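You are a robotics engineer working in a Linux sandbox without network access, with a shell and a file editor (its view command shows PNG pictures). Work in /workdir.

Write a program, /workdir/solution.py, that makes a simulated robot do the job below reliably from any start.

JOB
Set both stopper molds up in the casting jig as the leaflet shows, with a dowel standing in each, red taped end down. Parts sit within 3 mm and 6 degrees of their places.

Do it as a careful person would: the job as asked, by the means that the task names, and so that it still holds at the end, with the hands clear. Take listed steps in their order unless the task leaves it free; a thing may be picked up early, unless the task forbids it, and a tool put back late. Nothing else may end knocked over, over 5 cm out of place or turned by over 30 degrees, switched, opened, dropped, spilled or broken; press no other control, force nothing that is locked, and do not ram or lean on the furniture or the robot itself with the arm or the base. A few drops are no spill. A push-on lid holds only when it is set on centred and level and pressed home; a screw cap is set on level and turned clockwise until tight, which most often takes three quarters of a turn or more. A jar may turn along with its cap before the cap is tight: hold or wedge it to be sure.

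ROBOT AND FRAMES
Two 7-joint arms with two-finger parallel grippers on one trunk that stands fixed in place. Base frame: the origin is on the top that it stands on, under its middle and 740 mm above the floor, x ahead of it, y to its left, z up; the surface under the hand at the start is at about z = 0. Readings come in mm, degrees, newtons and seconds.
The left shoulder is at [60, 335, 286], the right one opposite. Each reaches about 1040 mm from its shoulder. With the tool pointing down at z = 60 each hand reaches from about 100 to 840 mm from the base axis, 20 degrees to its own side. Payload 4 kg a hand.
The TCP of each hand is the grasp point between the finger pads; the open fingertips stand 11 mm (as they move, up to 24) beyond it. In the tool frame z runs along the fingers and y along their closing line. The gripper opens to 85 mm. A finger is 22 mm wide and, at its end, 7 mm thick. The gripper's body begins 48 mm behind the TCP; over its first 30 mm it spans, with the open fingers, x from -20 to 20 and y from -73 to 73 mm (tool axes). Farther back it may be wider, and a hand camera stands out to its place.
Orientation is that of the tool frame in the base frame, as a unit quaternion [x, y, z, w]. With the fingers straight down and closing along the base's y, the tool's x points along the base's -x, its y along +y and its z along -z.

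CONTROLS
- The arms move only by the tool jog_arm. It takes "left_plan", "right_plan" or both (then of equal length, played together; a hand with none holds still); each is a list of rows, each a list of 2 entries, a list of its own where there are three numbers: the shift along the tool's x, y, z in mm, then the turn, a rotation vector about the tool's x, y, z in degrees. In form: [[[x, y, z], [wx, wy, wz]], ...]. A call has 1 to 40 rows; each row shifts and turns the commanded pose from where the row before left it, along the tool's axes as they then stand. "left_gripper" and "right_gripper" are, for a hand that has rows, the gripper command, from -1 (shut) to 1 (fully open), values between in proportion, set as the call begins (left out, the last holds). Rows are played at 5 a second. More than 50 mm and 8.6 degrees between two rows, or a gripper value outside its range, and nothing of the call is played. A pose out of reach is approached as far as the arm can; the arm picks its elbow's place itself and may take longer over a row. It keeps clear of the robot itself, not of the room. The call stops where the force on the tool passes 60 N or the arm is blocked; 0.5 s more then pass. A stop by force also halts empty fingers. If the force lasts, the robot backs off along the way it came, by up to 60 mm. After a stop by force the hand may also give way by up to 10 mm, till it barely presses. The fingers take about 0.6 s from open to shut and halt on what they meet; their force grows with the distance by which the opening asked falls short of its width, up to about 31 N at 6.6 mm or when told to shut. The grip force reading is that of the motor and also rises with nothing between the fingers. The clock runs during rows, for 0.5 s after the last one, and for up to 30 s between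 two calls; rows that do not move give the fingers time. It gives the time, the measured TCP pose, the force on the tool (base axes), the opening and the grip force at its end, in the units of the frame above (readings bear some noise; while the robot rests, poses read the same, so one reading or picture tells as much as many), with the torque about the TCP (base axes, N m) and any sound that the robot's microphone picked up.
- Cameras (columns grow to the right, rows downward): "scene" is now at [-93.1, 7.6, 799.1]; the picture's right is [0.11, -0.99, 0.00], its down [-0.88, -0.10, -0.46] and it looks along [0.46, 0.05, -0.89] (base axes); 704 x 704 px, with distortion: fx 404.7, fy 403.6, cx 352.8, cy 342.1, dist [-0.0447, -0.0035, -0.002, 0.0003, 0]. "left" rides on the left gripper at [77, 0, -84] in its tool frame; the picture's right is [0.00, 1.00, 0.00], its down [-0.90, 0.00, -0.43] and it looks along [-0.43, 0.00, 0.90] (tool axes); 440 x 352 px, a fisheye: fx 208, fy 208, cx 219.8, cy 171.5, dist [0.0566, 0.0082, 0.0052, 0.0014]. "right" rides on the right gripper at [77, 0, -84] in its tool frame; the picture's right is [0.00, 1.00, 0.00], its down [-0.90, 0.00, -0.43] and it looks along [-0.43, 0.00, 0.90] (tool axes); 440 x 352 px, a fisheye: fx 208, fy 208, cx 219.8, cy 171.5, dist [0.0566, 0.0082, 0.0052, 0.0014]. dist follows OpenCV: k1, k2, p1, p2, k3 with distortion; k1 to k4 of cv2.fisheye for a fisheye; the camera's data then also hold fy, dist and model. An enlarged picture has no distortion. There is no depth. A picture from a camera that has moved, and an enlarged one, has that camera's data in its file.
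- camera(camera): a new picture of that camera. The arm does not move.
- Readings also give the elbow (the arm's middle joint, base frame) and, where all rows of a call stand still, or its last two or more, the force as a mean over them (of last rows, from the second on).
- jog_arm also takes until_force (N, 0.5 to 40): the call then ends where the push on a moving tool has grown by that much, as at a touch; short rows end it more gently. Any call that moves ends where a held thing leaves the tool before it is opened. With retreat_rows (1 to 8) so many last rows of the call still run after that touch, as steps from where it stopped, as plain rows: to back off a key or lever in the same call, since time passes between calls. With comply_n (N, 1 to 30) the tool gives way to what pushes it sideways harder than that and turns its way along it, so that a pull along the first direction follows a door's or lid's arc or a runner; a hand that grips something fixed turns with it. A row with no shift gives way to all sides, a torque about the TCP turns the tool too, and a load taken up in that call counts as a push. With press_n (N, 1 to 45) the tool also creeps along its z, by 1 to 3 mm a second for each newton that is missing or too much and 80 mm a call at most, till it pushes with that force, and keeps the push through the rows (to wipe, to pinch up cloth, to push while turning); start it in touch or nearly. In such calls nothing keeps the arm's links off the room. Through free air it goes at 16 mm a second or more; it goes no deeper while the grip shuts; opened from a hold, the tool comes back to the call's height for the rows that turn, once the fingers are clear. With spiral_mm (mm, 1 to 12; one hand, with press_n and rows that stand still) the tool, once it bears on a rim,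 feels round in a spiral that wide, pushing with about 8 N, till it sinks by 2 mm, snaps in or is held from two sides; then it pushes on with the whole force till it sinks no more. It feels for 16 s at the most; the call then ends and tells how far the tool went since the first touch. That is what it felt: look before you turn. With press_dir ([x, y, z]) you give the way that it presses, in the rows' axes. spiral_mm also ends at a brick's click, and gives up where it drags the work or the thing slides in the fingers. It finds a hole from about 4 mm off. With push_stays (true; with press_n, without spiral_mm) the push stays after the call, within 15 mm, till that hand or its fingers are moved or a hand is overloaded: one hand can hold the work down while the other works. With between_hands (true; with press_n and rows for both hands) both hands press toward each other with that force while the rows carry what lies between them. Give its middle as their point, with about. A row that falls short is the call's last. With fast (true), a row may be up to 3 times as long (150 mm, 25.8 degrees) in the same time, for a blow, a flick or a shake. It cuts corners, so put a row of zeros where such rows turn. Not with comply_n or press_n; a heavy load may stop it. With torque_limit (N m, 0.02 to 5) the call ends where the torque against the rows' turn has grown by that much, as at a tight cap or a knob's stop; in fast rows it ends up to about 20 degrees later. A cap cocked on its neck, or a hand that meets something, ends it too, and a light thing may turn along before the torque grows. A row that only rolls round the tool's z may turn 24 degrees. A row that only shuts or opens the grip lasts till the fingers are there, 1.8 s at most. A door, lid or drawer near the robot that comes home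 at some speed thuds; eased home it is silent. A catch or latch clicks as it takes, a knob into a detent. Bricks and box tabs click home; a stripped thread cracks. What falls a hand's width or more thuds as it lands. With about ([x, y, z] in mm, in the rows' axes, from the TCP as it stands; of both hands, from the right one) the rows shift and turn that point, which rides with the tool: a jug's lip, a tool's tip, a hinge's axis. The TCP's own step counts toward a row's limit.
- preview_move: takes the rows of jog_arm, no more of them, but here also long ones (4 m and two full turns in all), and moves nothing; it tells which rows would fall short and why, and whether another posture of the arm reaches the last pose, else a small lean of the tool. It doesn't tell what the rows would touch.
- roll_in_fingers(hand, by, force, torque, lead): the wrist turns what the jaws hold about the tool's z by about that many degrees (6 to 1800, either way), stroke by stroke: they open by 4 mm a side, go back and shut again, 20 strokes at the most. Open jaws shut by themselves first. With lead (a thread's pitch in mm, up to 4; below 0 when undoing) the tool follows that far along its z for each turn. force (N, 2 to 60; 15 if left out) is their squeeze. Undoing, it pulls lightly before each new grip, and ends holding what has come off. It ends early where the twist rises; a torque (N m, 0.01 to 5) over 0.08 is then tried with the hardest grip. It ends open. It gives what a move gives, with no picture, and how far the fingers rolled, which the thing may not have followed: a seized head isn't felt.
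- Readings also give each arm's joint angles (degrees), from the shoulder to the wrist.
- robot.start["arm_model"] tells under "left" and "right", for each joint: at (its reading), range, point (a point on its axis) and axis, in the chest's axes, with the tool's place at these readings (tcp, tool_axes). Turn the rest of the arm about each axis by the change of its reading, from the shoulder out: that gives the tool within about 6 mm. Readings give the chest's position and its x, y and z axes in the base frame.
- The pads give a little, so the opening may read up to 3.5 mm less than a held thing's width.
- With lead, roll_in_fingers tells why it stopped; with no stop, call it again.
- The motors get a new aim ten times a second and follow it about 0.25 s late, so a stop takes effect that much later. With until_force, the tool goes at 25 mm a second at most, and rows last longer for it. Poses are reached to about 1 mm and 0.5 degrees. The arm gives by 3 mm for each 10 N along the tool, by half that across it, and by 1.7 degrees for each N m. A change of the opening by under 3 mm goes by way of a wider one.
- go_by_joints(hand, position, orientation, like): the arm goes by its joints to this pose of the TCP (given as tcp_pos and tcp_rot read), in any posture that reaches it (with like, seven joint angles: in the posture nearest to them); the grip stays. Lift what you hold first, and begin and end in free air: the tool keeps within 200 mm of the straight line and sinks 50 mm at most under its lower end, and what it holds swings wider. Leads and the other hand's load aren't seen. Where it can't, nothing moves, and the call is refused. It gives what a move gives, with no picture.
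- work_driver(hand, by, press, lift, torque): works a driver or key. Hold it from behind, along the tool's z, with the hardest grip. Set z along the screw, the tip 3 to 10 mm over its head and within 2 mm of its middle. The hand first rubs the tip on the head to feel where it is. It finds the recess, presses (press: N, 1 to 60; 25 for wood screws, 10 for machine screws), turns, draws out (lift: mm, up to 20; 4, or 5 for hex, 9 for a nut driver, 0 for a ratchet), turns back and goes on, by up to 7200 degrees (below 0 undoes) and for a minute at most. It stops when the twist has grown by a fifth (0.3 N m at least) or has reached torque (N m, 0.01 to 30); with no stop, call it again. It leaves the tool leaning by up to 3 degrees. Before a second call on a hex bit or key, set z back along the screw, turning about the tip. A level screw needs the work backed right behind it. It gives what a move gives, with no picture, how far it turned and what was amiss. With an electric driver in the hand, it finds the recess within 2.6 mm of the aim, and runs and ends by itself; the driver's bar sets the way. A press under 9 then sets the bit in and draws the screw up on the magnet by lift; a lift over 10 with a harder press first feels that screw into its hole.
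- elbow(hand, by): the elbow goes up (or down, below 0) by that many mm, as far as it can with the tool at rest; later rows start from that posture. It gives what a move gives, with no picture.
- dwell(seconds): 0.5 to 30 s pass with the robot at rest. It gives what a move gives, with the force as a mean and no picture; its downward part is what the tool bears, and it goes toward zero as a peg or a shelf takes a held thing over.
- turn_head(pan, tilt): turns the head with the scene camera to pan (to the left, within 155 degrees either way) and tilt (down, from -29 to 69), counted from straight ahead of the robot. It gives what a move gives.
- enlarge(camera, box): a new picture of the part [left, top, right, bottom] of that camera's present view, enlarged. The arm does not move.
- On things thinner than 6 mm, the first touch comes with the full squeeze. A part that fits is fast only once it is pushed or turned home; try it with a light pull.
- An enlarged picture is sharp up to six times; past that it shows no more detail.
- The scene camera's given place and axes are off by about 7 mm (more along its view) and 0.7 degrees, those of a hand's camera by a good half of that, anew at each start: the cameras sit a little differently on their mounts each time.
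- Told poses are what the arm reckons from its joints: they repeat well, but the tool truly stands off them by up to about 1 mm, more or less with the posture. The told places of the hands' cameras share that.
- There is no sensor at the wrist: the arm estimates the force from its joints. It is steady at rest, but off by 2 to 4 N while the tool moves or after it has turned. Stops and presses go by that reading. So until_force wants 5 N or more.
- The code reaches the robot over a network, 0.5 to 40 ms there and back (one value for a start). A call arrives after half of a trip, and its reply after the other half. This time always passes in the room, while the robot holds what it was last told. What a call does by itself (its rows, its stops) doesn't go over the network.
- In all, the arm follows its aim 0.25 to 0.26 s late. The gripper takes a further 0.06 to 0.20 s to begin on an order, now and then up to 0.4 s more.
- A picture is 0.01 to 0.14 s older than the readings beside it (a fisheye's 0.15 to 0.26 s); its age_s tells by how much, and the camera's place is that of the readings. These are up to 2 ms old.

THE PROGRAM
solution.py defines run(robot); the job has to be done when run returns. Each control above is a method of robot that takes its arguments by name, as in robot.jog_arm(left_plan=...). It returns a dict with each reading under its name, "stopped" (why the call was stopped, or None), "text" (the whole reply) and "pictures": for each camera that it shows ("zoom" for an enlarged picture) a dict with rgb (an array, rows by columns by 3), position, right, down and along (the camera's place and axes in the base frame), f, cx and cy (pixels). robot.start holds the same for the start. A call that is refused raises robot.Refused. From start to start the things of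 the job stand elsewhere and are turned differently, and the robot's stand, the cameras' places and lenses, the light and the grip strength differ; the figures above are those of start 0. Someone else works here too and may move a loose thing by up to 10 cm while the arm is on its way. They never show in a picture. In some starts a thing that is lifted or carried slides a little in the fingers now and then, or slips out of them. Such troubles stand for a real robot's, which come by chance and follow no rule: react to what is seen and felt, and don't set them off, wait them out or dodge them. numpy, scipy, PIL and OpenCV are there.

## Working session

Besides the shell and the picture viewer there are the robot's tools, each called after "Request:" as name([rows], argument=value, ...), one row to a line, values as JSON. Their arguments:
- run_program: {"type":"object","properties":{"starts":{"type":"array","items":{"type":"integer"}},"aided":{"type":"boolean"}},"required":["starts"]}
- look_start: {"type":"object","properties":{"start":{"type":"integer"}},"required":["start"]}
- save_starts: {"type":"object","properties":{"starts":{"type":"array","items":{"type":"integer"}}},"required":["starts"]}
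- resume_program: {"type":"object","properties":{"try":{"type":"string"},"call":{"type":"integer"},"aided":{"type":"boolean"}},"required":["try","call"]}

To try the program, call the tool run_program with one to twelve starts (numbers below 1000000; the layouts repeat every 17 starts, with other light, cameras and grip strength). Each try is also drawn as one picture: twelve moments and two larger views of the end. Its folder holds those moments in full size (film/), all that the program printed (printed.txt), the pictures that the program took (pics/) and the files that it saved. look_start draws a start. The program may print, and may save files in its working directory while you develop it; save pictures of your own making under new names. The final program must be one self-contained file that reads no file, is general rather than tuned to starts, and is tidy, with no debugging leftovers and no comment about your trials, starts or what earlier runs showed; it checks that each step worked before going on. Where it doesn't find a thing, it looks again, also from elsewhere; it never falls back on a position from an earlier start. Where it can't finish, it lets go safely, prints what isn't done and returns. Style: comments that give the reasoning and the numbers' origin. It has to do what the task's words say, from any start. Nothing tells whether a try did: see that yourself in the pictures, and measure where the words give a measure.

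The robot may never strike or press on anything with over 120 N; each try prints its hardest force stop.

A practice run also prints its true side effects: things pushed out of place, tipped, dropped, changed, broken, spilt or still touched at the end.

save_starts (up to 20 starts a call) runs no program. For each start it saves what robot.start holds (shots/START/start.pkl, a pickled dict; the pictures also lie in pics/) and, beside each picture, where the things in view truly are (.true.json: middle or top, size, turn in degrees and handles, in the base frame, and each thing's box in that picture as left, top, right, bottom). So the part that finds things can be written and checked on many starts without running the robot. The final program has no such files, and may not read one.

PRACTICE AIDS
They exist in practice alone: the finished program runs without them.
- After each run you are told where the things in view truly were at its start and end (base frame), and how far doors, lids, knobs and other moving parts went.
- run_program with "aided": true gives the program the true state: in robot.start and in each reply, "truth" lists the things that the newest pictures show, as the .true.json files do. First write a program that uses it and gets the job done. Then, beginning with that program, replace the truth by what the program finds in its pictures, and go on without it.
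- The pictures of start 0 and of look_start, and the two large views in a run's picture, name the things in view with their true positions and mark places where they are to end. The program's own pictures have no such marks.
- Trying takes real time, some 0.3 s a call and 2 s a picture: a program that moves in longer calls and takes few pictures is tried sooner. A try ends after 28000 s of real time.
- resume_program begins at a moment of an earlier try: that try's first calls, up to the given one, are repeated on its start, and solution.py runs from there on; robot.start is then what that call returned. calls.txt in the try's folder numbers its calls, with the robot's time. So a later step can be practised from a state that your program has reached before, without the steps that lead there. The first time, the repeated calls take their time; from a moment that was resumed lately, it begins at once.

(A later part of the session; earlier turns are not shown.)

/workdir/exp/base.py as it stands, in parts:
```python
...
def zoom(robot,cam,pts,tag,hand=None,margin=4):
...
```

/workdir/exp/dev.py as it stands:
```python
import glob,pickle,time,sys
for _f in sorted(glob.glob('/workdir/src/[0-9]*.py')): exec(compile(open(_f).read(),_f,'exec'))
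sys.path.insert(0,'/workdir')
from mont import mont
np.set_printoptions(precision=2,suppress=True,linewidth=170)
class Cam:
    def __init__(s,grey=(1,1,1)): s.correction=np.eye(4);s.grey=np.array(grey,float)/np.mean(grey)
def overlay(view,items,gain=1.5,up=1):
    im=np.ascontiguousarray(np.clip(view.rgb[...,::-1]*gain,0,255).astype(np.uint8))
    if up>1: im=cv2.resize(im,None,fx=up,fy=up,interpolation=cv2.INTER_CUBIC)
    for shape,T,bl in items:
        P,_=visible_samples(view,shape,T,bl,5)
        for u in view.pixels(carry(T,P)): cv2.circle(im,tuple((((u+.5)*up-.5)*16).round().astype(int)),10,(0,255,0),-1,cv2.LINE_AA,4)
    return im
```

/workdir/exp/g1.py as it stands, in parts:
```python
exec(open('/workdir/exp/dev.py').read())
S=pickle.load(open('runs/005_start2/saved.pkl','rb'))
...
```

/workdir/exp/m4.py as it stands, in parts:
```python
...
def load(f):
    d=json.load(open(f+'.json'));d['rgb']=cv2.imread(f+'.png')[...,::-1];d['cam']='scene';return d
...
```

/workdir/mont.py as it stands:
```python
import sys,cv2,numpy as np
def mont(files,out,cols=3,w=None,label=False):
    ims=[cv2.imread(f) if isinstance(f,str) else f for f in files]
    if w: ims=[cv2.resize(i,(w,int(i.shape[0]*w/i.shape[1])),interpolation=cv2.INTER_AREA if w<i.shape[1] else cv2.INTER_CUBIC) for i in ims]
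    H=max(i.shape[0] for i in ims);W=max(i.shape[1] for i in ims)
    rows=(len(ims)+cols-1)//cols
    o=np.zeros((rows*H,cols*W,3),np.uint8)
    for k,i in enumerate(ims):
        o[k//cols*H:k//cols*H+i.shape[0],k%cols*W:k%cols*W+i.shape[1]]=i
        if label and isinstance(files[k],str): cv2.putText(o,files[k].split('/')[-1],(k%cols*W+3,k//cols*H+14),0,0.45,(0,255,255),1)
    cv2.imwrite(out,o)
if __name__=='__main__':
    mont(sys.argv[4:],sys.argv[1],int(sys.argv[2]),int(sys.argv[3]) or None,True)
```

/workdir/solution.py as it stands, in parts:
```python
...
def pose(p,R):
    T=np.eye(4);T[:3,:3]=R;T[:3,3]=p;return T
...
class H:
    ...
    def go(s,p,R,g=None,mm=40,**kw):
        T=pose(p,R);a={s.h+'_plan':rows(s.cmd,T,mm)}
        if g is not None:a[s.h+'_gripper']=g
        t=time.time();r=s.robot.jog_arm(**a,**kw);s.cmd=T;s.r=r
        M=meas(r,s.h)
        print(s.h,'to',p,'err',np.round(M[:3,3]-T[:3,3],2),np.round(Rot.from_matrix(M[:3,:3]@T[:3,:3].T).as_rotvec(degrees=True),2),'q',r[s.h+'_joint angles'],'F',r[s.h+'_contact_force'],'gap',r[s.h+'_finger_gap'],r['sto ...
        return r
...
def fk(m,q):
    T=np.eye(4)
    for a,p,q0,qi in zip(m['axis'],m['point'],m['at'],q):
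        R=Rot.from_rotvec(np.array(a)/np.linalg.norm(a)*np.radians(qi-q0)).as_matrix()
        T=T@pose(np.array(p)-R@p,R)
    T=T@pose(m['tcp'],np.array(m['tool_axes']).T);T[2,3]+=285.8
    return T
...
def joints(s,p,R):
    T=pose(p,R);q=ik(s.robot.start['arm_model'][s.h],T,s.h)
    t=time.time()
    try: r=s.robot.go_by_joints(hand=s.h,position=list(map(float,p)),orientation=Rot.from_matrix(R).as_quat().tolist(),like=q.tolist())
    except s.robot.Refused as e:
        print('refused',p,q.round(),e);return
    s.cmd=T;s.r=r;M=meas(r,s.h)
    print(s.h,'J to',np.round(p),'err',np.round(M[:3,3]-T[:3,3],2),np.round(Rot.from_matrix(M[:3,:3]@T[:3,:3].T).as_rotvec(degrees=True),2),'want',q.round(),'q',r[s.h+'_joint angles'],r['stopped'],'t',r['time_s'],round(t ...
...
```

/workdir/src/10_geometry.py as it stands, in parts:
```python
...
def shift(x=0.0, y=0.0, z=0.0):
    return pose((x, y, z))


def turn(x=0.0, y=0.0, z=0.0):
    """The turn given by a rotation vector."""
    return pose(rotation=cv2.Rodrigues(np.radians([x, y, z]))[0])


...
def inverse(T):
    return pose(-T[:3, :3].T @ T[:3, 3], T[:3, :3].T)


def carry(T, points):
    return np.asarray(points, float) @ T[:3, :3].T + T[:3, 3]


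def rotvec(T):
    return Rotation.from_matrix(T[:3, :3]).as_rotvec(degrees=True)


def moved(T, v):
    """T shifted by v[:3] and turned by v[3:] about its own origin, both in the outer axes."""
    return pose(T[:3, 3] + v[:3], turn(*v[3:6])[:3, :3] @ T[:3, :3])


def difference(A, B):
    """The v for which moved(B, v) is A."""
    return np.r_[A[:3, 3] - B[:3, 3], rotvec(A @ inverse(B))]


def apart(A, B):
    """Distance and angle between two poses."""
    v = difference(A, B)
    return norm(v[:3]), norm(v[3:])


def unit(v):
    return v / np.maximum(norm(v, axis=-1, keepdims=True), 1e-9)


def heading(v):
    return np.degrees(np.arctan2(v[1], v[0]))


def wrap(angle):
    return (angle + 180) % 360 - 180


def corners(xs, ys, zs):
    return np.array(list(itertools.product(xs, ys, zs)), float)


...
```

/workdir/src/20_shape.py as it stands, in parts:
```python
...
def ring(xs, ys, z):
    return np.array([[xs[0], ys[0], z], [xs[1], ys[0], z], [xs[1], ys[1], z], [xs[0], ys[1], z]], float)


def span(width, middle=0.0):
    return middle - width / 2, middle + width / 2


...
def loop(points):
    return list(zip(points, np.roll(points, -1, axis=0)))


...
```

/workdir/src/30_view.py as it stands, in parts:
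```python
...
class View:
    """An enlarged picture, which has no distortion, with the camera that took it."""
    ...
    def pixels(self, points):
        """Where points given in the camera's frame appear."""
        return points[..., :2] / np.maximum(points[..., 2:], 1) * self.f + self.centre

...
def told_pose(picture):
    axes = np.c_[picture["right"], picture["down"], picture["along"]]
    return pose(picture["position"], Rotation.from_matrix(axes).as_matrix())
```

View /tmp/a.png

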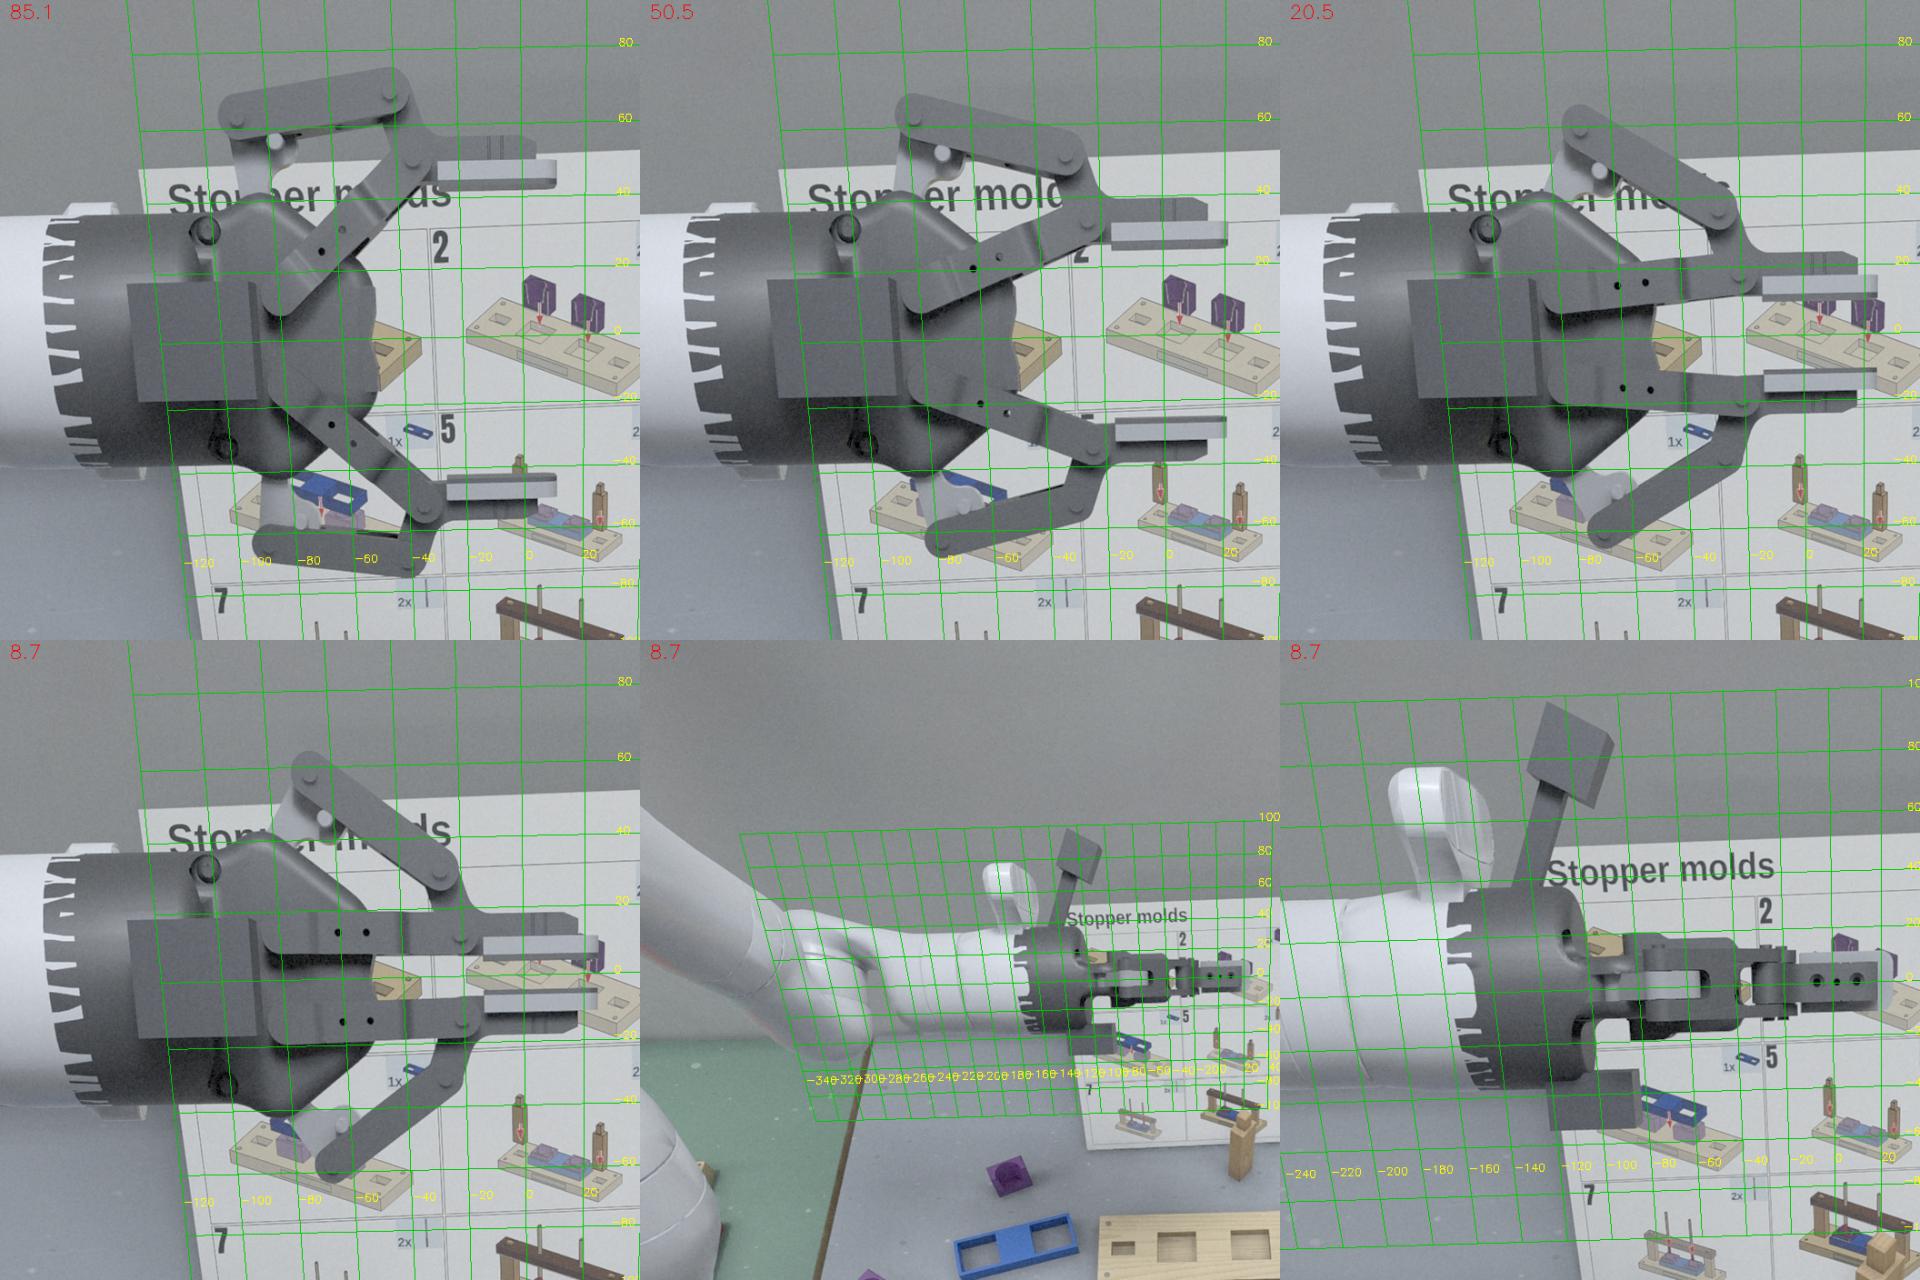

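```bash
cd /workdir; cat > src/50_arm.py <<'E'
# ---------------------------------------------------------------------------
# The robot: its cameras and arms.
# ---------------------------------------------------------------------------

class Trouble(Exception):
    """A step did not work out; it may be tried again after a fresh look."""


class Dropped(Trouble):
    """The thing held has left the fingers."""


# The hand camera's place in the tool frame, from the robot's description.
HAND_CAMERA = pose((77, 0, -84), (turn(y=-25.5) @ turn(z=90))[:3, :3])
OPEN = 85.0


def pointing_down(x, y, z, yaw):
    """The tool straight down; at yaw 0 it closes along y with its camera on the robot's side."""
    return shift(x, y, z) @ turn(z=yaw) @ turn(y=180)


class Camera:
    def __init__(self, robot, name):
        self.robot, self.name = robot, name
        self.lens = robot.start["pictures"][name]
        self.told = told_pose(self.lens)
        self.correction = np.eye(4)     # from its told pose to its true one
        self.grey = np.ones(3)          # the colour in which it shows the table

    def enlarge(self, box):
        reply = self.robot.enlarge(camera=self.name, box=[int(b) for b in box])
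        view = View(reply["pictures"]["zoom"], self)
        self.told = view.told
        return view

    def frame(self, points, margin=8.0):
        """An enlarged picture that holds these points (base frame) and `margin` mm round them."""
        lens = self.lens
        points = carry(inverse(self.told @ self.correction), points)
        points = (points[:, None] + corners(span(2 * margin), span(2 * margin), [0])).reshape(1, -1, 3)
        points[..., 2] = points[..., 2].clip(20)
        matrix = np.array([[lens["f"], 0, lens["cx"]], [0, lens["fy"], lens["cy"]], [0, 0, 1]])
        project = cv2.fisheye.projectPoints if lens["model"] == "fisheye" else cv2.projectPoints
        uv = project(points, np.zeros(3), np.zeros(3), matrix, np.array(lens["dist"], float))[0]
        size = np.array(lens["rgb"].shape[1::-1])
        low = np.clip(uv.reshape(-1, 2).min(0), 0, size - 30)
        return self.enlarge(np.r_[low, np.clip(uv.reshape(-1, 2).max(0) + 1, low + 30, size)])


class Linkage:
    """An arm with its third joint at 0: the elbow then stands straight above the line from
    shoulder to wrist, well clear of the table, and the joint angles have a closed form."""

    def __init__(self, model, chest):
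        axes, points, T = [], [], chest
        for axis, point, angle in zip(model["axis"], model["point"], model["at"]):
            axes.append(T[:3, :3] @ axis)
            points.append(carry(T, point))
            T = T @ shift(*point) @ turn(*-angle * unit(np.array(axis))) @ shift(*-np.array(point))
        # With all readings at 0 the arm points straight up, and each axis lies along y or z.
        self.signs = np.sign(np.sum(axes, axis=1))
        self.shoulder = np.r_[points[0][:2], points[1][2]]
        self.upper, self.fore = points[3][2] - points[1][2], points[5][2] - points[3][2]
        self.aside = points[5][1] - points[0][1]
        tool = T @ pose(model["tcp"], np.transpose(model["tool_axes"]))
        self.tool = shift(z=tool[2, 3] - points[5][2]) @ turn(z=heading(tool[:3, 0]))
        self.limits = np.array(model["range"], float)

    def frames(self, q):
        """The poses of elbow, wrist and tool."""
        a = q * self.signs
        elbow = shift(*self.shoulder) @ turn(z=a[0]) @ turn(y=a[1]) @ shift(0, self.aside, self.upper)
        wrist = elbow @ turn(y=a[3]) @ shift(z=self.fore)
        return elbow, wrist, wrist @ turn(z=a[4]) @ turn(y=a[5]) @ turn(z=a[6]) @ self.tool

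    def postures(self, T):
        """The two sets of joint angles (wrist bent either way) that come nearest to the tool pose."""
        goal = T @ inverse(self.tool)
        v = goal[:3, 3] - self.shoulder
        out = np.sqrt(max(v[0] ** 2 + v[1] ** 2 - self.aside ** 2, 1))
        cosine = (out ** 2 + v[2] ** 2 - self.upper ** 2 - self.fore ** 2) / (2 * self.upper * self.fore)
        bend = np.arccos(np.clip(cosine, -1, 1))
        lean = heading([v[2], out]) - heading([self.upper + self.fore * np.cos(bend), self.fore * np.sin(bend)])
        a = np.array([heading(v) - heading([out, self.aside]), lean, 0, np.degrees(bend), 0, 0, 0])
        rest = inverse(self.frames(a * self.signs)[1]) @ goal
        found = []
        for way in (1, -1):
            a[4] = heading(way * rest[:2, 2])
            a[5] = way * heading([rest[2, 2], norm(rest[:2, 2])])
            a[6] = heading((turn(y=-a[5]) @ turn(z=-a[4]) @ rest)[:3, 0])
            found.append(a * self.signs)
        return found

    def allows(self, q):
        """Whether the joints keep some room; the elbow needs little, as the pose alone sets it."""
        room = np.array([40, 5, 0, 1, 10, 4, 10])
        return bool(np.all((q > self.limits[:, 0] + room) & (q < self.limits[:, 1] - room)) and q[3] > 20)

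    def reaches(self, T):
        return self.allows(self.postures(T)[0])


class Arm:
    # A row may shift by 50 mm and turn by 8.6 degrees, or roll by 24 if it does nothing else.
    ROW_MM, ROW_DEGREES, ROWS = 48.0, 8.3, 40

    def __init__(self, robot, side):
        self.robot, self.side = robot, side
        start = robot.start
        chest = pose(start["chest position"], np.transpose(start["chest axes"]))
        self.linkage = Linkage(start["arm_model"][side], chest)
        self.camera = Camera(robot, side)
        self.note(start)
        self.aim = self.tcp             # the commanded pose, as far as it is known
        self.opening = OPEN
        # Out to its own side and above all that stands about, the arm hides the least from the head.
        self.outward = np.sign(self.linkage.shoulder[1])
        self.rest = pointing_down(230, 640 * self.outward, 400, 150 * self.outward)

    def note(self, reply):
        self.reply = reply
        self.tcp = pose(self.read("tcp_pos"), Rotation.from_quat(self.read("tcp_rot")).as_matrix())
        self.gap = float(self.read("finger_gap"))
        self.camera.told = self.tcp @ HAND_CAMERA

    def read(self, name):
        return np.array(self.reply[f"{self.side}_{name}"], float)

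    def rows(self, poses, mm, degrees):
        """Rows of at most that size which lead from the present aim through the poses."""
        rows, here = [], self.aim
        for goal in poses:
            begin, way = here, difference(goal, here)
            count = int(max(norm(way[:3]) / mm, norm(way[3:]) / degrees)) + 1
            for k in range(1, count + 1):
                there = moved(begin, way * k / count)
                step = inverse(here) @ there
                rows.append([step[:3, 3].tolist(), rotvec(step).tolist()])
                here = there
        return rows

    def jog(self, poses, speed=240.0, **options):
        """Goes through the poses at up to `speed` mm/s.  Gives why it was stopped, or None."""
        rows = self.rows(poses, min(speed / 5, self.ROW_MM), self.ROW_DEGREES)
        for first in range(0, len(rows), self.ROWS):
            self.note(self.robot.jog_arm(**{f"{self.side}_plan": rows[first:first + self.ROWS],
                                            f"{self.side}_gripper": 2 * self.opening / OPEN - 1}, **options))
            if self.reply["stopped"]:
                # After a stop the robot takes the place where it stands as its aim.
                self.aim = self.tcp
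                return self.reply["stopped"]
        self.aim = poses[-1]
        return None

    def can_follow(self, poses):
        rows = self.rows(poses, 1000, 120)
        try:
            return "fall short" not in self.robot.preview_move(**{f"{self.side}_plan": rows})["text"]
        except self.robot.Refused:
            return False

    def swing(self, begin, goal, present=False):
        """Poses along an even turn of all joints, which keeps each of them within its range."""
        q0, q1 = self.linkage.postures(begin)[0], self.linkage.postures(goal)[0]
        if present:
            # With its elbow elsewhere, the real arm may stand where the last joint here has wrapped.
            actual = self.read("joint angles")
            q0[6] = actual[6] + wrap(q0[6] - actual[6])
        count = int(np.abs(q1 - q0).max() / 20) + 1
        return [self.linkage.frames(q)[2] for q in np.linspace(q0, q1, count + 1)[1:-1]] + [goal]

    def settle(self):
        """A picture is up to 0.26 s older than its readings, so the arm has to stand that long."""
        self.note(self.robot.dwell(seconds=0.5))


E
cat > build.sh <<'E'
#!/bin/bash
# usage: build.sh [extra files...]
cd /workdir; cat src/[0-9]*.py "$@" > solution.py; python -c "import ast;ast.parse(open('solution.py').read())"
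E
chmod +x build.sh
cat > exp/e1.py <<'E'
import pickle,time
def run(robot):
    np.set_printoptions(precision=1,suppress=True,linewidth=170)
    t0=time.time()
    arms=[Arm(robot,s) for s in('left','right')];scene=Camera(robot,'scene')
    for a in arms:
        L=a.linkage;print(L.signs,L.shoulder,L.upper,L.fore,L.aside,L.tool[:3,3],L.postures(a.tcp)[0],a.read('joint angles'),apart(L.frames(L.postures(a.tcp)[0])[2],a.tcp))
        up=a.aim.copy();up[2,3]=400
        path=[up]+a.swing(up,a.rest,True)
        print(a.can_follow(path),a.jog(path),L.postures(a.rest)[0],a.read('joint angles'),apart(a.tcp,a.rest),a.reply['time_s'])
    r=robot.turn_head(pan=0,tilt=62);print(list(r['pictures']))
    scene.enlarge([0,0,704,704]);scene.enlarge([60,130,420,490]);scene.enlarge([290,130,650,490])
    for a in arms: a.camera.enlarge([60,0,380,250])
    print('wall',t0,time.time())
E
./build.sh exp/e1.py
```

```text
(no output)
```

Request:
run_program(starts=[0,5,15])

```text
start 0: the program ran to its end; ended at 13 s after 10 calls; force stops 0; side effects: none; picture: runs/006_start0/film.png
truly, at the start (base frame, mm): mold half middle [184.0, 180.0, 23.0], turned -45.0 degrees; mold half middle [455.0, 284.0, 23.0], turned -117.0 degrees; mold half middle [449.0, 10.0, 23.0], turned -157.0 degrees; mold half middle [239.0, 415.0, 23.0], turned -42.0 degrees; mold collar middle [381.0, 279.0, 10.0], turned 92.0 degrees; upright middle [302.0, -271.0, 62.0], turned 99.0 degrees; taped dowel middle [350.0, -235.0, 89.0], turned -90.0 degrees; upright middle [460.0, -89.0, 62.0], turned 3.0 degrees; taped dowel middle [350.0, -315.0, 89.0], turned -90.0 degrees; bridge bar middle [156.0, -32.0, 10.0], turned 57.0 degrees; leaflet middle [604.0, -20.0, 133.0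], turned -90.0 degrees; brass post middle [392.0, -440.0, 93.0], turned -90.0 degrees; long stem middle [392.0, -480.0, 55.0], turned -90.0 degrees; short stem middle [348.0, -460.0, 35.0], turned -90.0 degrees; long stem middle [392.0, -520.0, 55.0], turned -90.0 degrees; brass post middle [392.0, -560.0, 93.0], turned -90.0 degrees
truly, at the end (base frame, mm): mold half middle [184.0, 180.0, 23.0], turned -45.0 degrees; mold half middle [455.0, 284.0, 23.0], turned -117.0 degrees; mold half middle [449.0, 10.0, 23.0], turned -157.0 degrees; mold half middle [239.0, 415.0, 23.0], turned -42.0 degrees; mold collar middle [381.0, 279.0, 10.0], turned 92.0 degrees; upright middle [302.0, -271.0, 62.0], turned 99.0 degrees; taped dowel middle [350.0, -235.0, 89.0], turned -90.0 degrees; upright middle [460.0, -89.0, 62.0], turned 3.0 degrees; taped dowel middle [350.0, -315.0, 89.0], turned -90.0 degrees; bridge bar middle [156.0, -32.0, 10.0], turned 57.0 degrees; brass post middle [392.0, -560.0, 93.0], turned -90.0 degrees; raindrop middle [243.0, -618.0, 18.0], turned -90.0 degrees; raindrop middle [243.0, -674.0, 18.0], turned -90.0 degrees; raindrop middle [243.0, -562.0, 18.0], turned -90.0 degrees; short stem middle [348.0, -540.0, 35.0], turned -90.0 degrees; long stem middle [392.0, -520.0, 55.0], turned -90.0 degrees
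[-1.  1.  1.  1.  1.  1.  1.] [ 59.9 330.  285.9] 420.8230633903105 314.34098340625565 -1.1623898905345413 [  0.    0.  309.5] [ 25.9  17.6   0.   94.3  -0.1  68.3 154.1] [ -1.3  21.9 -38.1  93.3  14.2  69.7 140.2] (np.float64(8.526512829121202e-14), np.float64(1.243516525821801e-14))
True None [-61.4   5.4   0.   83.8   0.   90.8  91.4] [-54.    5.    8.4  84.2  -0.7  90.6  92.3] (np.float64(0.3162277660168559), np.float64(0.24731435386892808)) 5.9
[ 1.  1. -1.  1. -1.  1. -1.] [  60.1 -330.   285.9] 420.77585916741987 314.3576078074169 1.0935042658842917 [  0.    0.  309.5] [ 14.1  20.4  -0.   84.3   0.1  75.3 165.9] [-19.3  29.4 -54.1  83.1  23.9  79.6 144.5] (np.float64(1.797546735911271e-13), np.float64(4.292275521457063e-15))
True None [-61.5   5.3  -0.   83.8   0.   90.8  91.5] [-71.7   5.9 -11.4  83.4   0.9  91.   90.2] (np.float64(0.5744562646538147), np.float64(0.3828786402530229)) 11.1
[]
wall 1797975845.9409506 1797975863.0894647

start 5: the program ran to its end; ended at 13 s after 10 calls; force stops 0; side effects: none; picture: runs/006_start5/film.png
truly, at the start (base frame, mm): mold half middle [69.0, 185.0, 23.0], turned -75.0 degrees; mold half middle [100.0, 64.0, 23.0], turned 40.0 degrees; mold half middle [315.0, 205.0, 23.0], turned -95.0 degrees; mold half middle [167.0, 314.0, 23.0], turned 127.0 degrees; mold collar middle [442.0, 409.0, 10.0], turned 142.0 degrees; upright middle [410.0, -296.0, 62.0], turned -96.0 degrees; taped dowel middle [250.0, -135.0, 89.0], turned -90.0 degrees; upright middle [448.0, -217.0, 62.0], turned 112.0 degrees; taped dowel middle [250.0, -215.0, 89.0], turned -90.0 degrees; bridge bar middle [370.0, 61.0, 10.0], turned -89.0 degrees; leaflet middle [516.0, 57.0, 133.0], turned -91.0 degrees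; brass post middle [292.0, -340.0, 93.0], turned -90.0 degrees
truly, at the end (base frame, mm): mold half middle [69.0, 185.0, 23.0], turned -75.0 degrees; mold half middle [100.0, 64.0, 23.0], turned 40.0 degrees; mold half middle [315.0, 205.0, 23.0], turned -95.0 degrees; mold half middle [167.0, 314.0, 23.0], turned 127.0 degrees; mold collar middle [442.0, 409.0, 10.0], turned 142.0 degrees; upright middle [410.0, -296.0, 62.0], turned -96.0 degrees; taped dowel middle [250.0, -135.0, 89.0], turned -90.0 degrees; upright middle [448.0, -217.0, 62.0], turned 112.0 degrees; taped dowel middle [250.0, -215.0, 89.0], turned -90.0 degrees; bridge bar middle [370.0, 61.0, 10.0], turned -89.0 degrees; brass post middle [292.0, -460.0, 93.0], turned -90.0 degrees; walnut base middle [235.0, -660.0, 13.0], turned -90.0 degrees; raindrop middle [143.0, -574.0, 18.0], turned -90.0 degrees; long stem middle [292.0, -420.0, 55.0], turned -90.0 degrees; raindrop middle [143.0, -518.0, 18.0], turned -90.0 degrees; short stem middle [248.0, -440.0, 35.0], turned -90.0 degrees
[-1.  1.  1.  1.  1.  1.  1.] [ 59.9 330.  285.9] 420.8107885203086 314.39047797735225 -1.1748265704169398 [  0.    0.  309.5] [ -13.7   20.3    0.    74.     0.    85.7 -166.4] [  20.4   25.9   56.    75.3  -21.2   89.5 -147.1] (np.float64(8.038873388460929e-14), np.float64(1.193235590989456e-14))
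True None [-61.4   5.4   0.   83.8   0.   90.8  91.4] [-34.3   5.   30.7  84.7  -2.7  90.9  95. ] (np.float64(0.45825756949555796), np.float64(0.20675242073125646)) 6.2
[ 1.  1. -1.  1. -1.  1. -1.] [  60.1 -330.   285.9] 420.79702588141595 314.4156480674509 1.181821910195879 [  0.    0.  309.5] [ 43.9  17.6  -0.   80.6  -0.   81.8 136.2] [ 41.6  17.8  -3.3  80.4   1.   81.9 135.3] (np.float64(1.5828525626165986e-13), np.float64(1.0433089737595656e-14))
True None [-61.5   5.3  -0.   83.8   0.   90.8  91.5] [-21.9   5.8  45.5  84.8  -4.3  91.2  97.5] (np.float64(0.5196152422706665), np.float64(0.3140281525493691)) 12.0
[]
wall 1797975845.156283 1797975861.5766976

start 15: the program ran to its end; ended at 12 s after 10 calls; force stops 0; side effects: none; picture: runs/006_start15/film.png
truly, at the start (base frame, mm): mold half middle [87.0, 37.0, 23.0], turned -32.0 degrees; mold half middle [111.0, 133.0, 23.0], turned -160.0 degrees; mold half middle [93.0, 230.0, 23.0], turned -48.0 degrees; mold half middle [104.0, -67.0, 23.0], turned 103.0 degrees; mold collar middle [549.0, 154.0, 10.0], turned -95.0 degrees; upright middle [244.0, -431.0, 62.0], turned 106.0 degrees; taped dowel middle [350.0, -335.0, 89.0], turned -90.0 degrees; upright middle [399.0, -282.0, 62.0], turned 142.0 degrees; taped dowel middle [350.0, -415.0, 89.0], turned -90.0 degrees; bridge bar middle [224.0, -168.0, 10.0], turned -87.0 degrees; brass post middle [392.0, -540.0, 93.0], turned -90.0 degrees; leaflet middle [551.0, -181.0, 133.0], turned -90.0 degrees; long stem middle [392.0, -580.0, 55.0], turned -90.0 degrees; short stem middle [348.0, -560.0, 35.0], turned -90.0 degrees; long stem middle [392.0, -620.0, 55.0], turned -90.0 degrees; short stem middle [348.0,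 -600.0, 35.0], turned -90.0 degrees
truly, at the end (base frame, mm): mold half middle [87.0, 37.0, 23.0], turned -32.0 degrees; mold half middle [111.0, 133.0, 23.0], turned -160.0 degrees; mold half middle [93.0, 230.0, 23.0], turned -48.0 degrees; mold half middle [104.0, -67.0, 23.0], turned 103.0 degrees; mold collar middle [549.0, 154.0, 10.0], turned -95.0 degrees; upright middle [244.0, -431.0, 62.0], turned 106.0 degrees; taped dowel middle [350.0, -335.0, 89.0], turned -90.0 degrees; upright middle [399.0, -282.0, 62.0], turned 142.0 degrees; taped dowel middle [350.0, -415.0, 89.0], turned -90.0 degrees; bridge bar middle [224.0, -168.0, 10.0], turned -87.0 degrees; brass post middle [392.0, -660.0, 93.0], turned -90.0 degrees; brass post middle [392.0, -540.0, 93.0], turned -90.0 degrees; long stem middle [392.0, -620.0, 55.0], turned -90.0 degrees; short stem middle [348.0, -640.0, 35.0], turned -90.0 degrees; short stem middle [348.0, -600.0, 35.0], turned -90.0 degrees; long stem middle [392.0, -580.0, 55.0], turned -90.0 degrees
[-1.  1.  1.  1.  1.  1.  1.] [ 60.  330.1 285.9] 420.78313641859734 314.3974323462378 -1.148884815059887 [  0.    0.  309.5] [ 30.3  19.6   0.   80.9   0.   79.5 149.7] [ 13.   21.8 -25.8  80.2   9.5  80.1 141.1] (np.float64(1.2710574864626038e-13), np.float64(1.1653095484354876e-14))
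True None [-61.4   5.3   0.   83.8   0.   90.8  91.4] [-43.7   4.9  20.2  84.4  -2.   90.9  93.8] (np.float64(0.781024967590683), np.float64(0.26265768402815637)) 5.8
[ 1.  1. -1.  1. -1.  1. -1.] [  60.2 -329.9  285.9] 420.77035841890995 314.36575414322056 1.1561300076778025 [  0.    0.  309.5] [  -2.3    9.7   -0.   102.7    0.    67.7 -177.7] [119.4 -44.4  78.9 104.3  43.4  87.4 132.7] (np.float64(3.2155493553843715e-13), np.float64(1.1731600186743568e-14))
True None [-61.5   5.3  -0.   83.8   0.   90.8  91.5] [ 50.9 -20.1  88.7  85.9  20.1  94.   69.2] (np.float64(1.220655561573415), np.float64(0.3273704591444525)) 10.9
[]
wall 1797975845.1578126 1797975861.380215
```

```bash
cd /workdir; ls runs; python mont.py /tmp/a.png 5 380 $(for r in runs/00[678]*; do ls $r/pics/*zoom.png; done)
```

```text
002_start2
003_start2
004_start2
005_start2
006_start0
006_start15
006_start5
```

View /tmp/a.png

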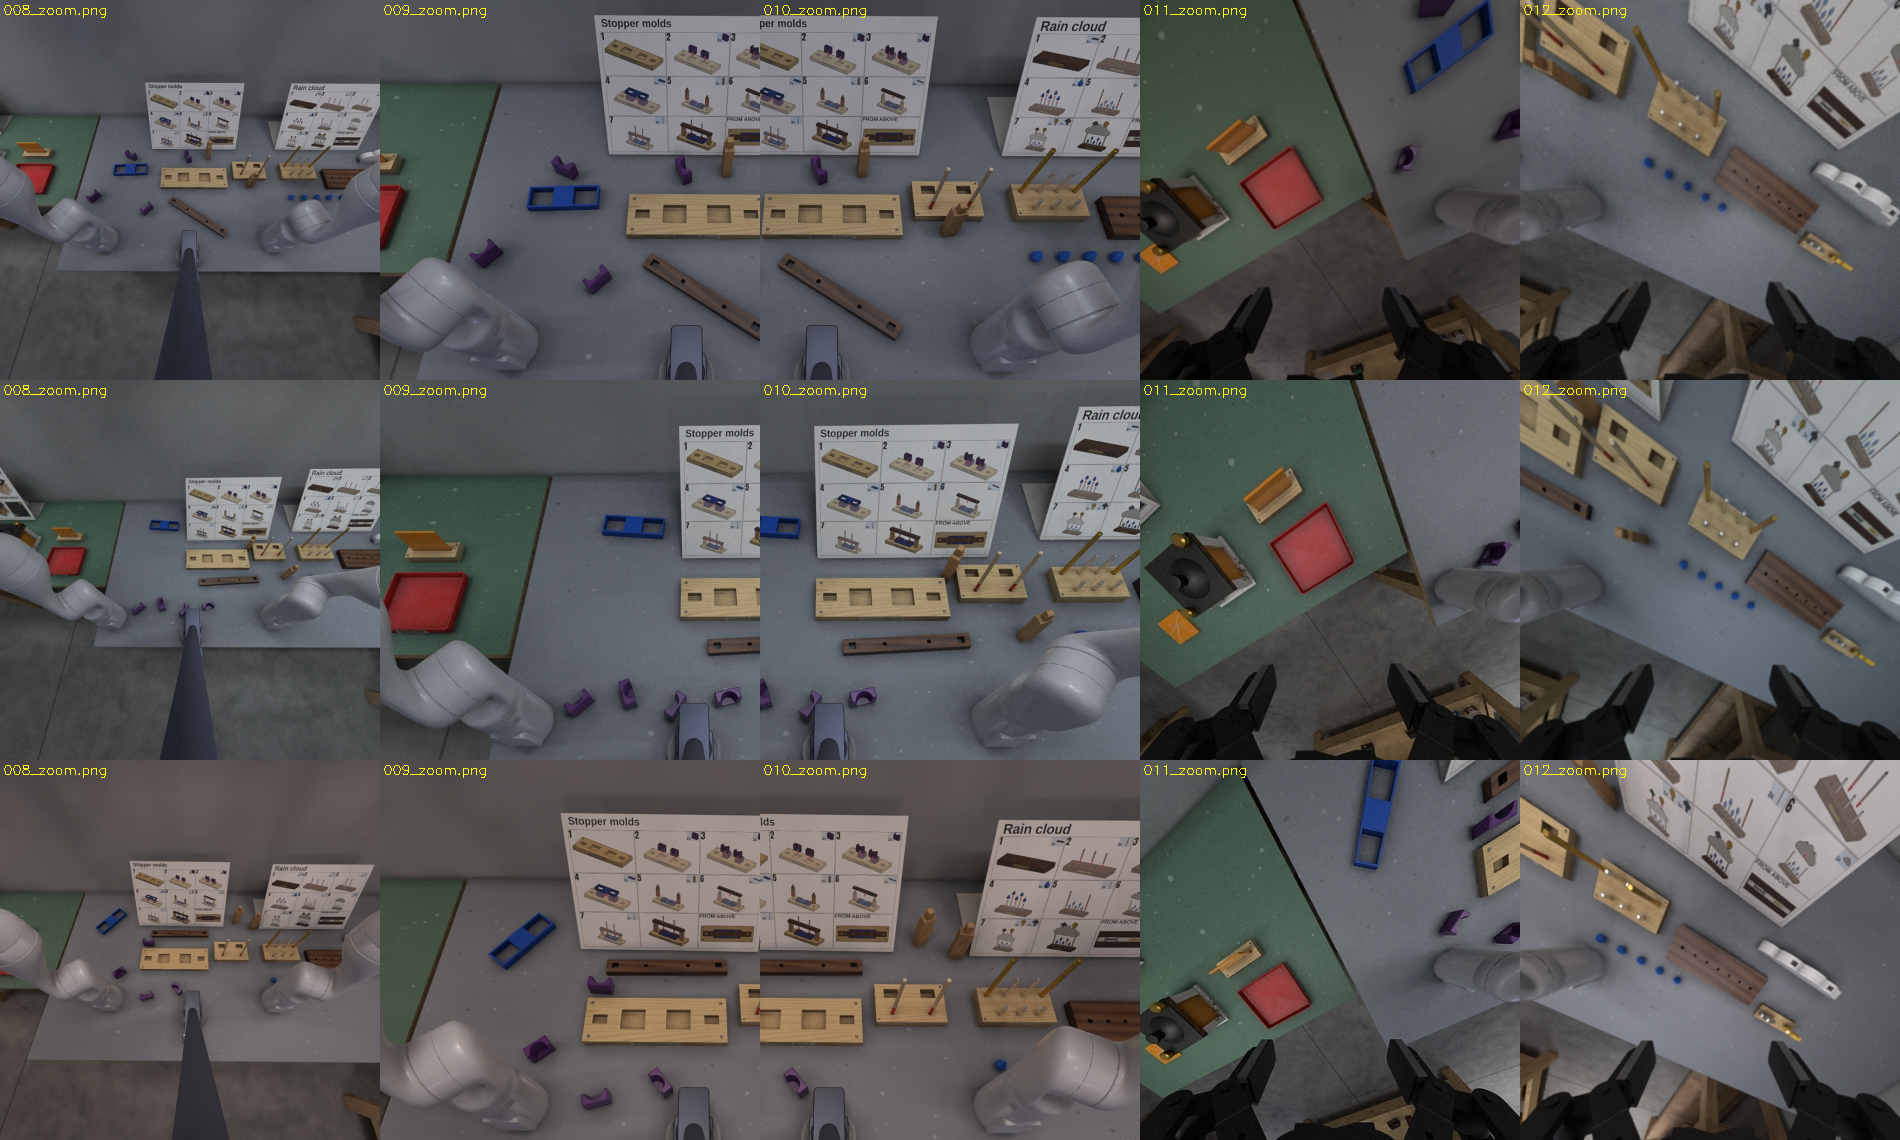

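```bash
cd /workdir; cat > exp/e2.py <<'E'
def run(robot):
    arms=[Arm(robot,s) for s in('left','right')]
    def joints(a,T):
        a.note(robot.go_by_joints(hand=a.side,position=T[:3,3].tolist(),orientation=Rotation.from_matrix(T[:3,:3]).as_quat().tolist(),like=a.linkage.postures(T)[0].tolist()));a.aim=T
    for a in arms: joints(a,a.rest)
    a=arms[0]
    joints(a,pointing_down(280,0,300,180)@turn(y=-30));a.settle();a.camera.enlarge([60,0,380,300])
    joints(a,pointing_down(280,0,520,180)@turn(y=-65));a.settle();a.camera.enlarge([60,0,380,300])
    joints(a,a.rest);a=arms[1]
    joints(a,pointing_down(200,150,250,-140)@turn(y=-20));a.settle();a.camera.enlarge([60,0,380,300])
    try:
        joints(a,pointing_down(200,120,330,30)@turn(y=30));a.settle();a.camera.enlarge([20,0,420,300])
    except robot.Refused as e: print(e)
E
./build.sh exp/e2.py
```

```text
(no output)
```

Request:
run_program(starts=[15], aided=true)

```text
start 15: the program crashed; ended at 21 s after 6 calls; force stops 0; side effects: none; picture: runs/007_start15/film.png
truly, at the start (base frame, mm): mold half middle [87.0, 37.0, 23.0], turned -32.0 degrees; mold half middle [111.0, 133.0, 23.0], turned -160.0 degrees; mold half middle [93.0, 230.0, 23.0], turned -48.0 degrees; mold half middle [104.0, -67.0, 23.0], turned 103.0 degrees; mold collar middle [549.0, 154.0, 10.0], turned -95.0 degrees; upright middle [244.0, -431.0, 62.0], turned 106.0 degrees; taped dowel middle [350.0, -335.0, 89.0], turned -90.0 degrees; upright middle [399.0, -282.0, 62.0], turned 142.0 degrees; taped dowel middle [350.0, -415.0, 89.0], turned -90.0 degrees; bridge bar middle [224.0, -168.0, 10.0], turned -87.0 degrees; brass post middle [392.0, -540.0, 93.0], turned -90.0 degrees; leaflet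 middle [551.0, -181.0, 133.0], turned -90.0 degrees; long stem middle [392.0, -580.0, 55.0], turned -90.0 degrees; short stem middle [348.0, -560.0, 35.0], turned -90.0 degrees; long stem middle [392.0, -620.0, 55.0], turned -90.0 degrees; short stem middle [348.0, -600.0, 35.0], turned -90.0 degrees
truly, at the end (base frame, mm): mold half middle [87.0, 37.0, 23.0], turned -32.0 degrees; mold half middle [111.0, 133.0, 23.0], turned -160.0 degrees; mold half middle [93.0, 230.0, 23.0], turned -48.0 degrees; mold half middle [104.0, -67.0, 23.0], turned 103.0 degrees; mold collar middle [549.0, 154.0, 10.0], turned -95.0 degrees; upright middle [244.0, -431.0, 62.0], turned 106.0 degrees; taped dowel middle [350.0, -335.0, 89.0], turned -90.0 degrees; upright middle [399.0, -282.0, 62.0], turned 142.0 degrees; taped dowel middle [350.0, -415.0, 89.0], turned -90.0 degrees; bridge bar middle [224.0, -168.0, 10.0], turned -87.0 degrees; brass post middle [392.0, -660.0, 93.0], turned -90.0 degrees; brass post middle [392.0, -540.0, 93.0], turned -90.0 degrees; long stem middle [392.0, -620.0, 55.0], turned -90.0 degrees; short stem middle [348.0, -640.0, 35.0], turned -90.0 degrees; short stem middle [348.0, -600.0, 35.0], turned -90.0 degrees; long stem middle [392.0, -580.0, 55.0], turned -90.0 degrees
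Traceback (most recent call last):
  File "solution.py", line 604, in run
    joints(a,pointing_down(280,0,520,180)@turn(y=-65));a.settle();a.camera.enlarge([60,0,380,300])
    ~~~~~~^^^^^^^^^^^^^^^^^^^^^^^^^^^^^^^^^^^^^^^^^^^^
  File "solution.py", line 600, in joints
    a.note(robot.go_by_joints(hand=a.side,position=T[:3,3].tolist(),orientation=Rotation.from_matrix(T[:3,:3]).as_quat().tolist(),like=a.linkage.postures(T)[0].tolist()));a.aim=T
           ~~~~~~~~~~~~~~~~~~^^^^^^^^^^^^^^^^^^^^^^^^^^^^^^^^^^^^^^^^^^^^^^^^^^^^^^^^^^^^^^^^^^^^^^^^^^^^^^^^^^^^^^^^^^^^^^^^^^^^^^^^^^^^^^^^^^^^^^^^^^^^^^^^^^^^^^^^^^^^
Refused: it found no way there; nothing moved
```

```bash
cd /workdir; cat >> exp/dev.py <<'E'
import json
def loadpic(f):
    f=f[:-4] if f.endswith('.png') else f
    d=json.load(open(f+'.json'));d['rgb']=cv2.imread(f+'.png')[...,::-1];return d
E
cat > exp/g2.py <<'E'
exec(open('/workdir/exp/dev.py').read())
ims=[]
for f in sorted(glob.glob('runs/007_start15/pics/*zoom.png'))+['runs/006_start15/pics/008_zoom.png','runs/006_start15/pics/009_zoom.png']:
    v=View(loadpic(f),Cam());im=overlay(v,[],1.8,2 if v.size[0]<500 else 1);k=2 if v.size[0]<500 else 1
    px=lambda p:tuple((v.pixels(carry(inverse(v.pose),p))*k).round().astype(int))
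    ok=lambda p:carry(inverse(v.pose),p)[2]>30
    for z in range(0,800,100):
        for c,r in(((0,0),50),((60,330),50),((60,-330),50)):
            if c[0] and z>300: continue
            R=ring(span(2*r,c[0]),span(2*r,c[1]),z)
            for a,b in loop(R):
                if ok(a) and ok(b): cv2.line(im,px(a),px(b),(0,255,0),1)
            if ok(R[1]):cv2.putText(im,str(z),px(R[1]),0,.5,(0,255,255))
    ims.append(im)
mont(ims,'/tmp/a.png',3,600)
E
python exp/g2.py
```

```text
(no output)
```

View /tmp/a.png

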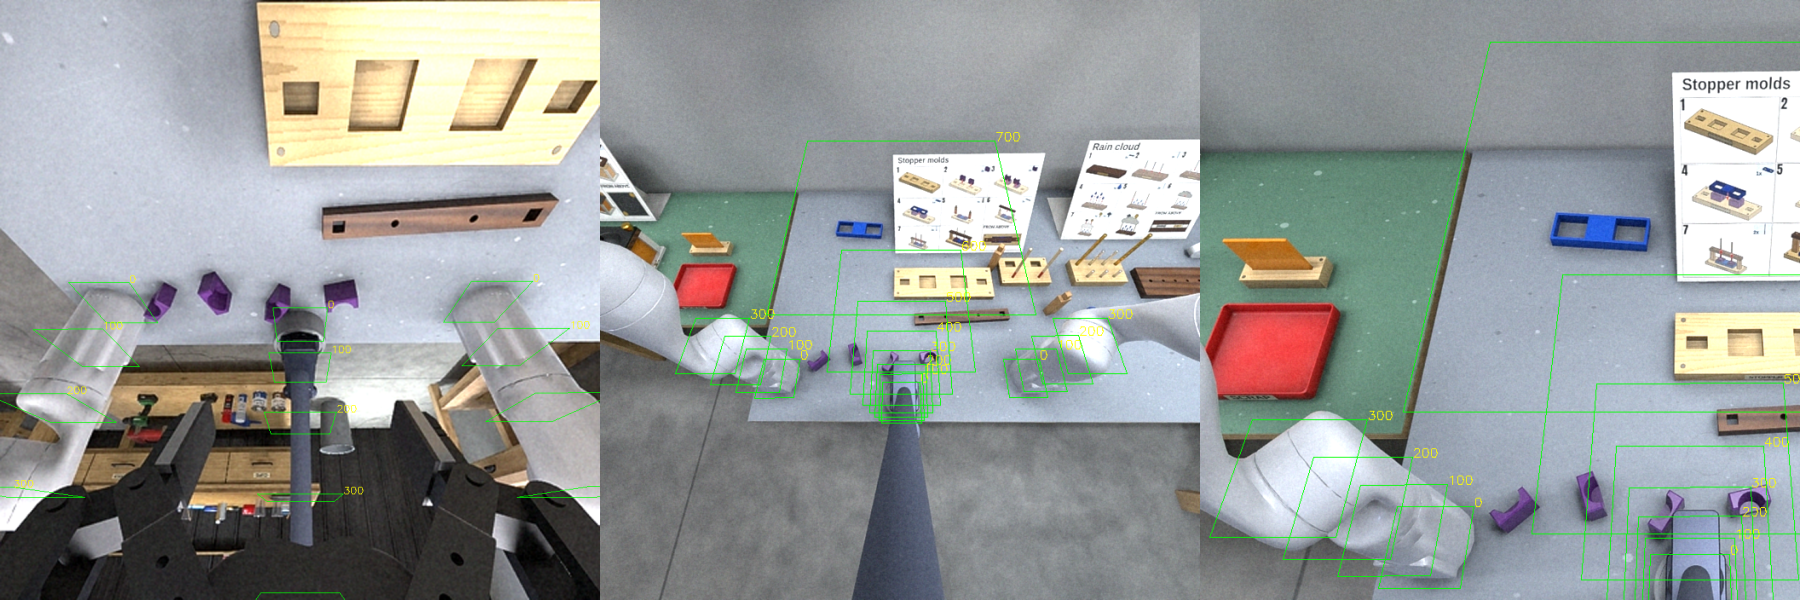

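```bash
cd /workdir; cat > exp/e2.py <<'E'
def run(robot):
    arms=[Arm(robot,s) for s in('left','right')]
    def joints(a,T):
        try: a.note(robot.go_by_joints(hand=a.side,position=T[:3,3].tolist(),orientation=Rotation.from_matrix(T[:3,:3]).as_quat().tolist(),like=a.linkage.postures(T)[0].tolist()));a.aim=T
        except robot.Refused as e: print(e,a.linkage.postures(T)[0].round())
    for a in arms: joints(a,a.rest)
    a=arms[0];P=corners((-100,100),(-60,60),(0,250))
    joints(a,pointing_down(220,0,150,180));a.settle();a.camera.frame(P)
    joints(a,pointing_down(220,0,400,180));joints(a,a.rest);a=arms[1]
    joints(a,pointing_down(130,110,300,90));
    joints(a,pointing_down(110,130,220,70));a.settle();a.camera.frame(P)
    joints(a,pointing_down(110,130,320,70));a.settle();a.camera.frame(P);robot.camera(camera='right')
    for p in((69,185,42),(30,185,42),(0,185,42),(75,82,42),(87,37,42),(87,0,42),(110,0,42),(130,0,42),(60,0,200),(30,0,200),(0,0,200)):
        print(p,[a.can_follow([pointing_down(p[0],p[1],250,y),pointing_down(*p,y)]) for y in(90,180,148)])
E
./build.sh exp/e2.py
```

```text
(no output)
```

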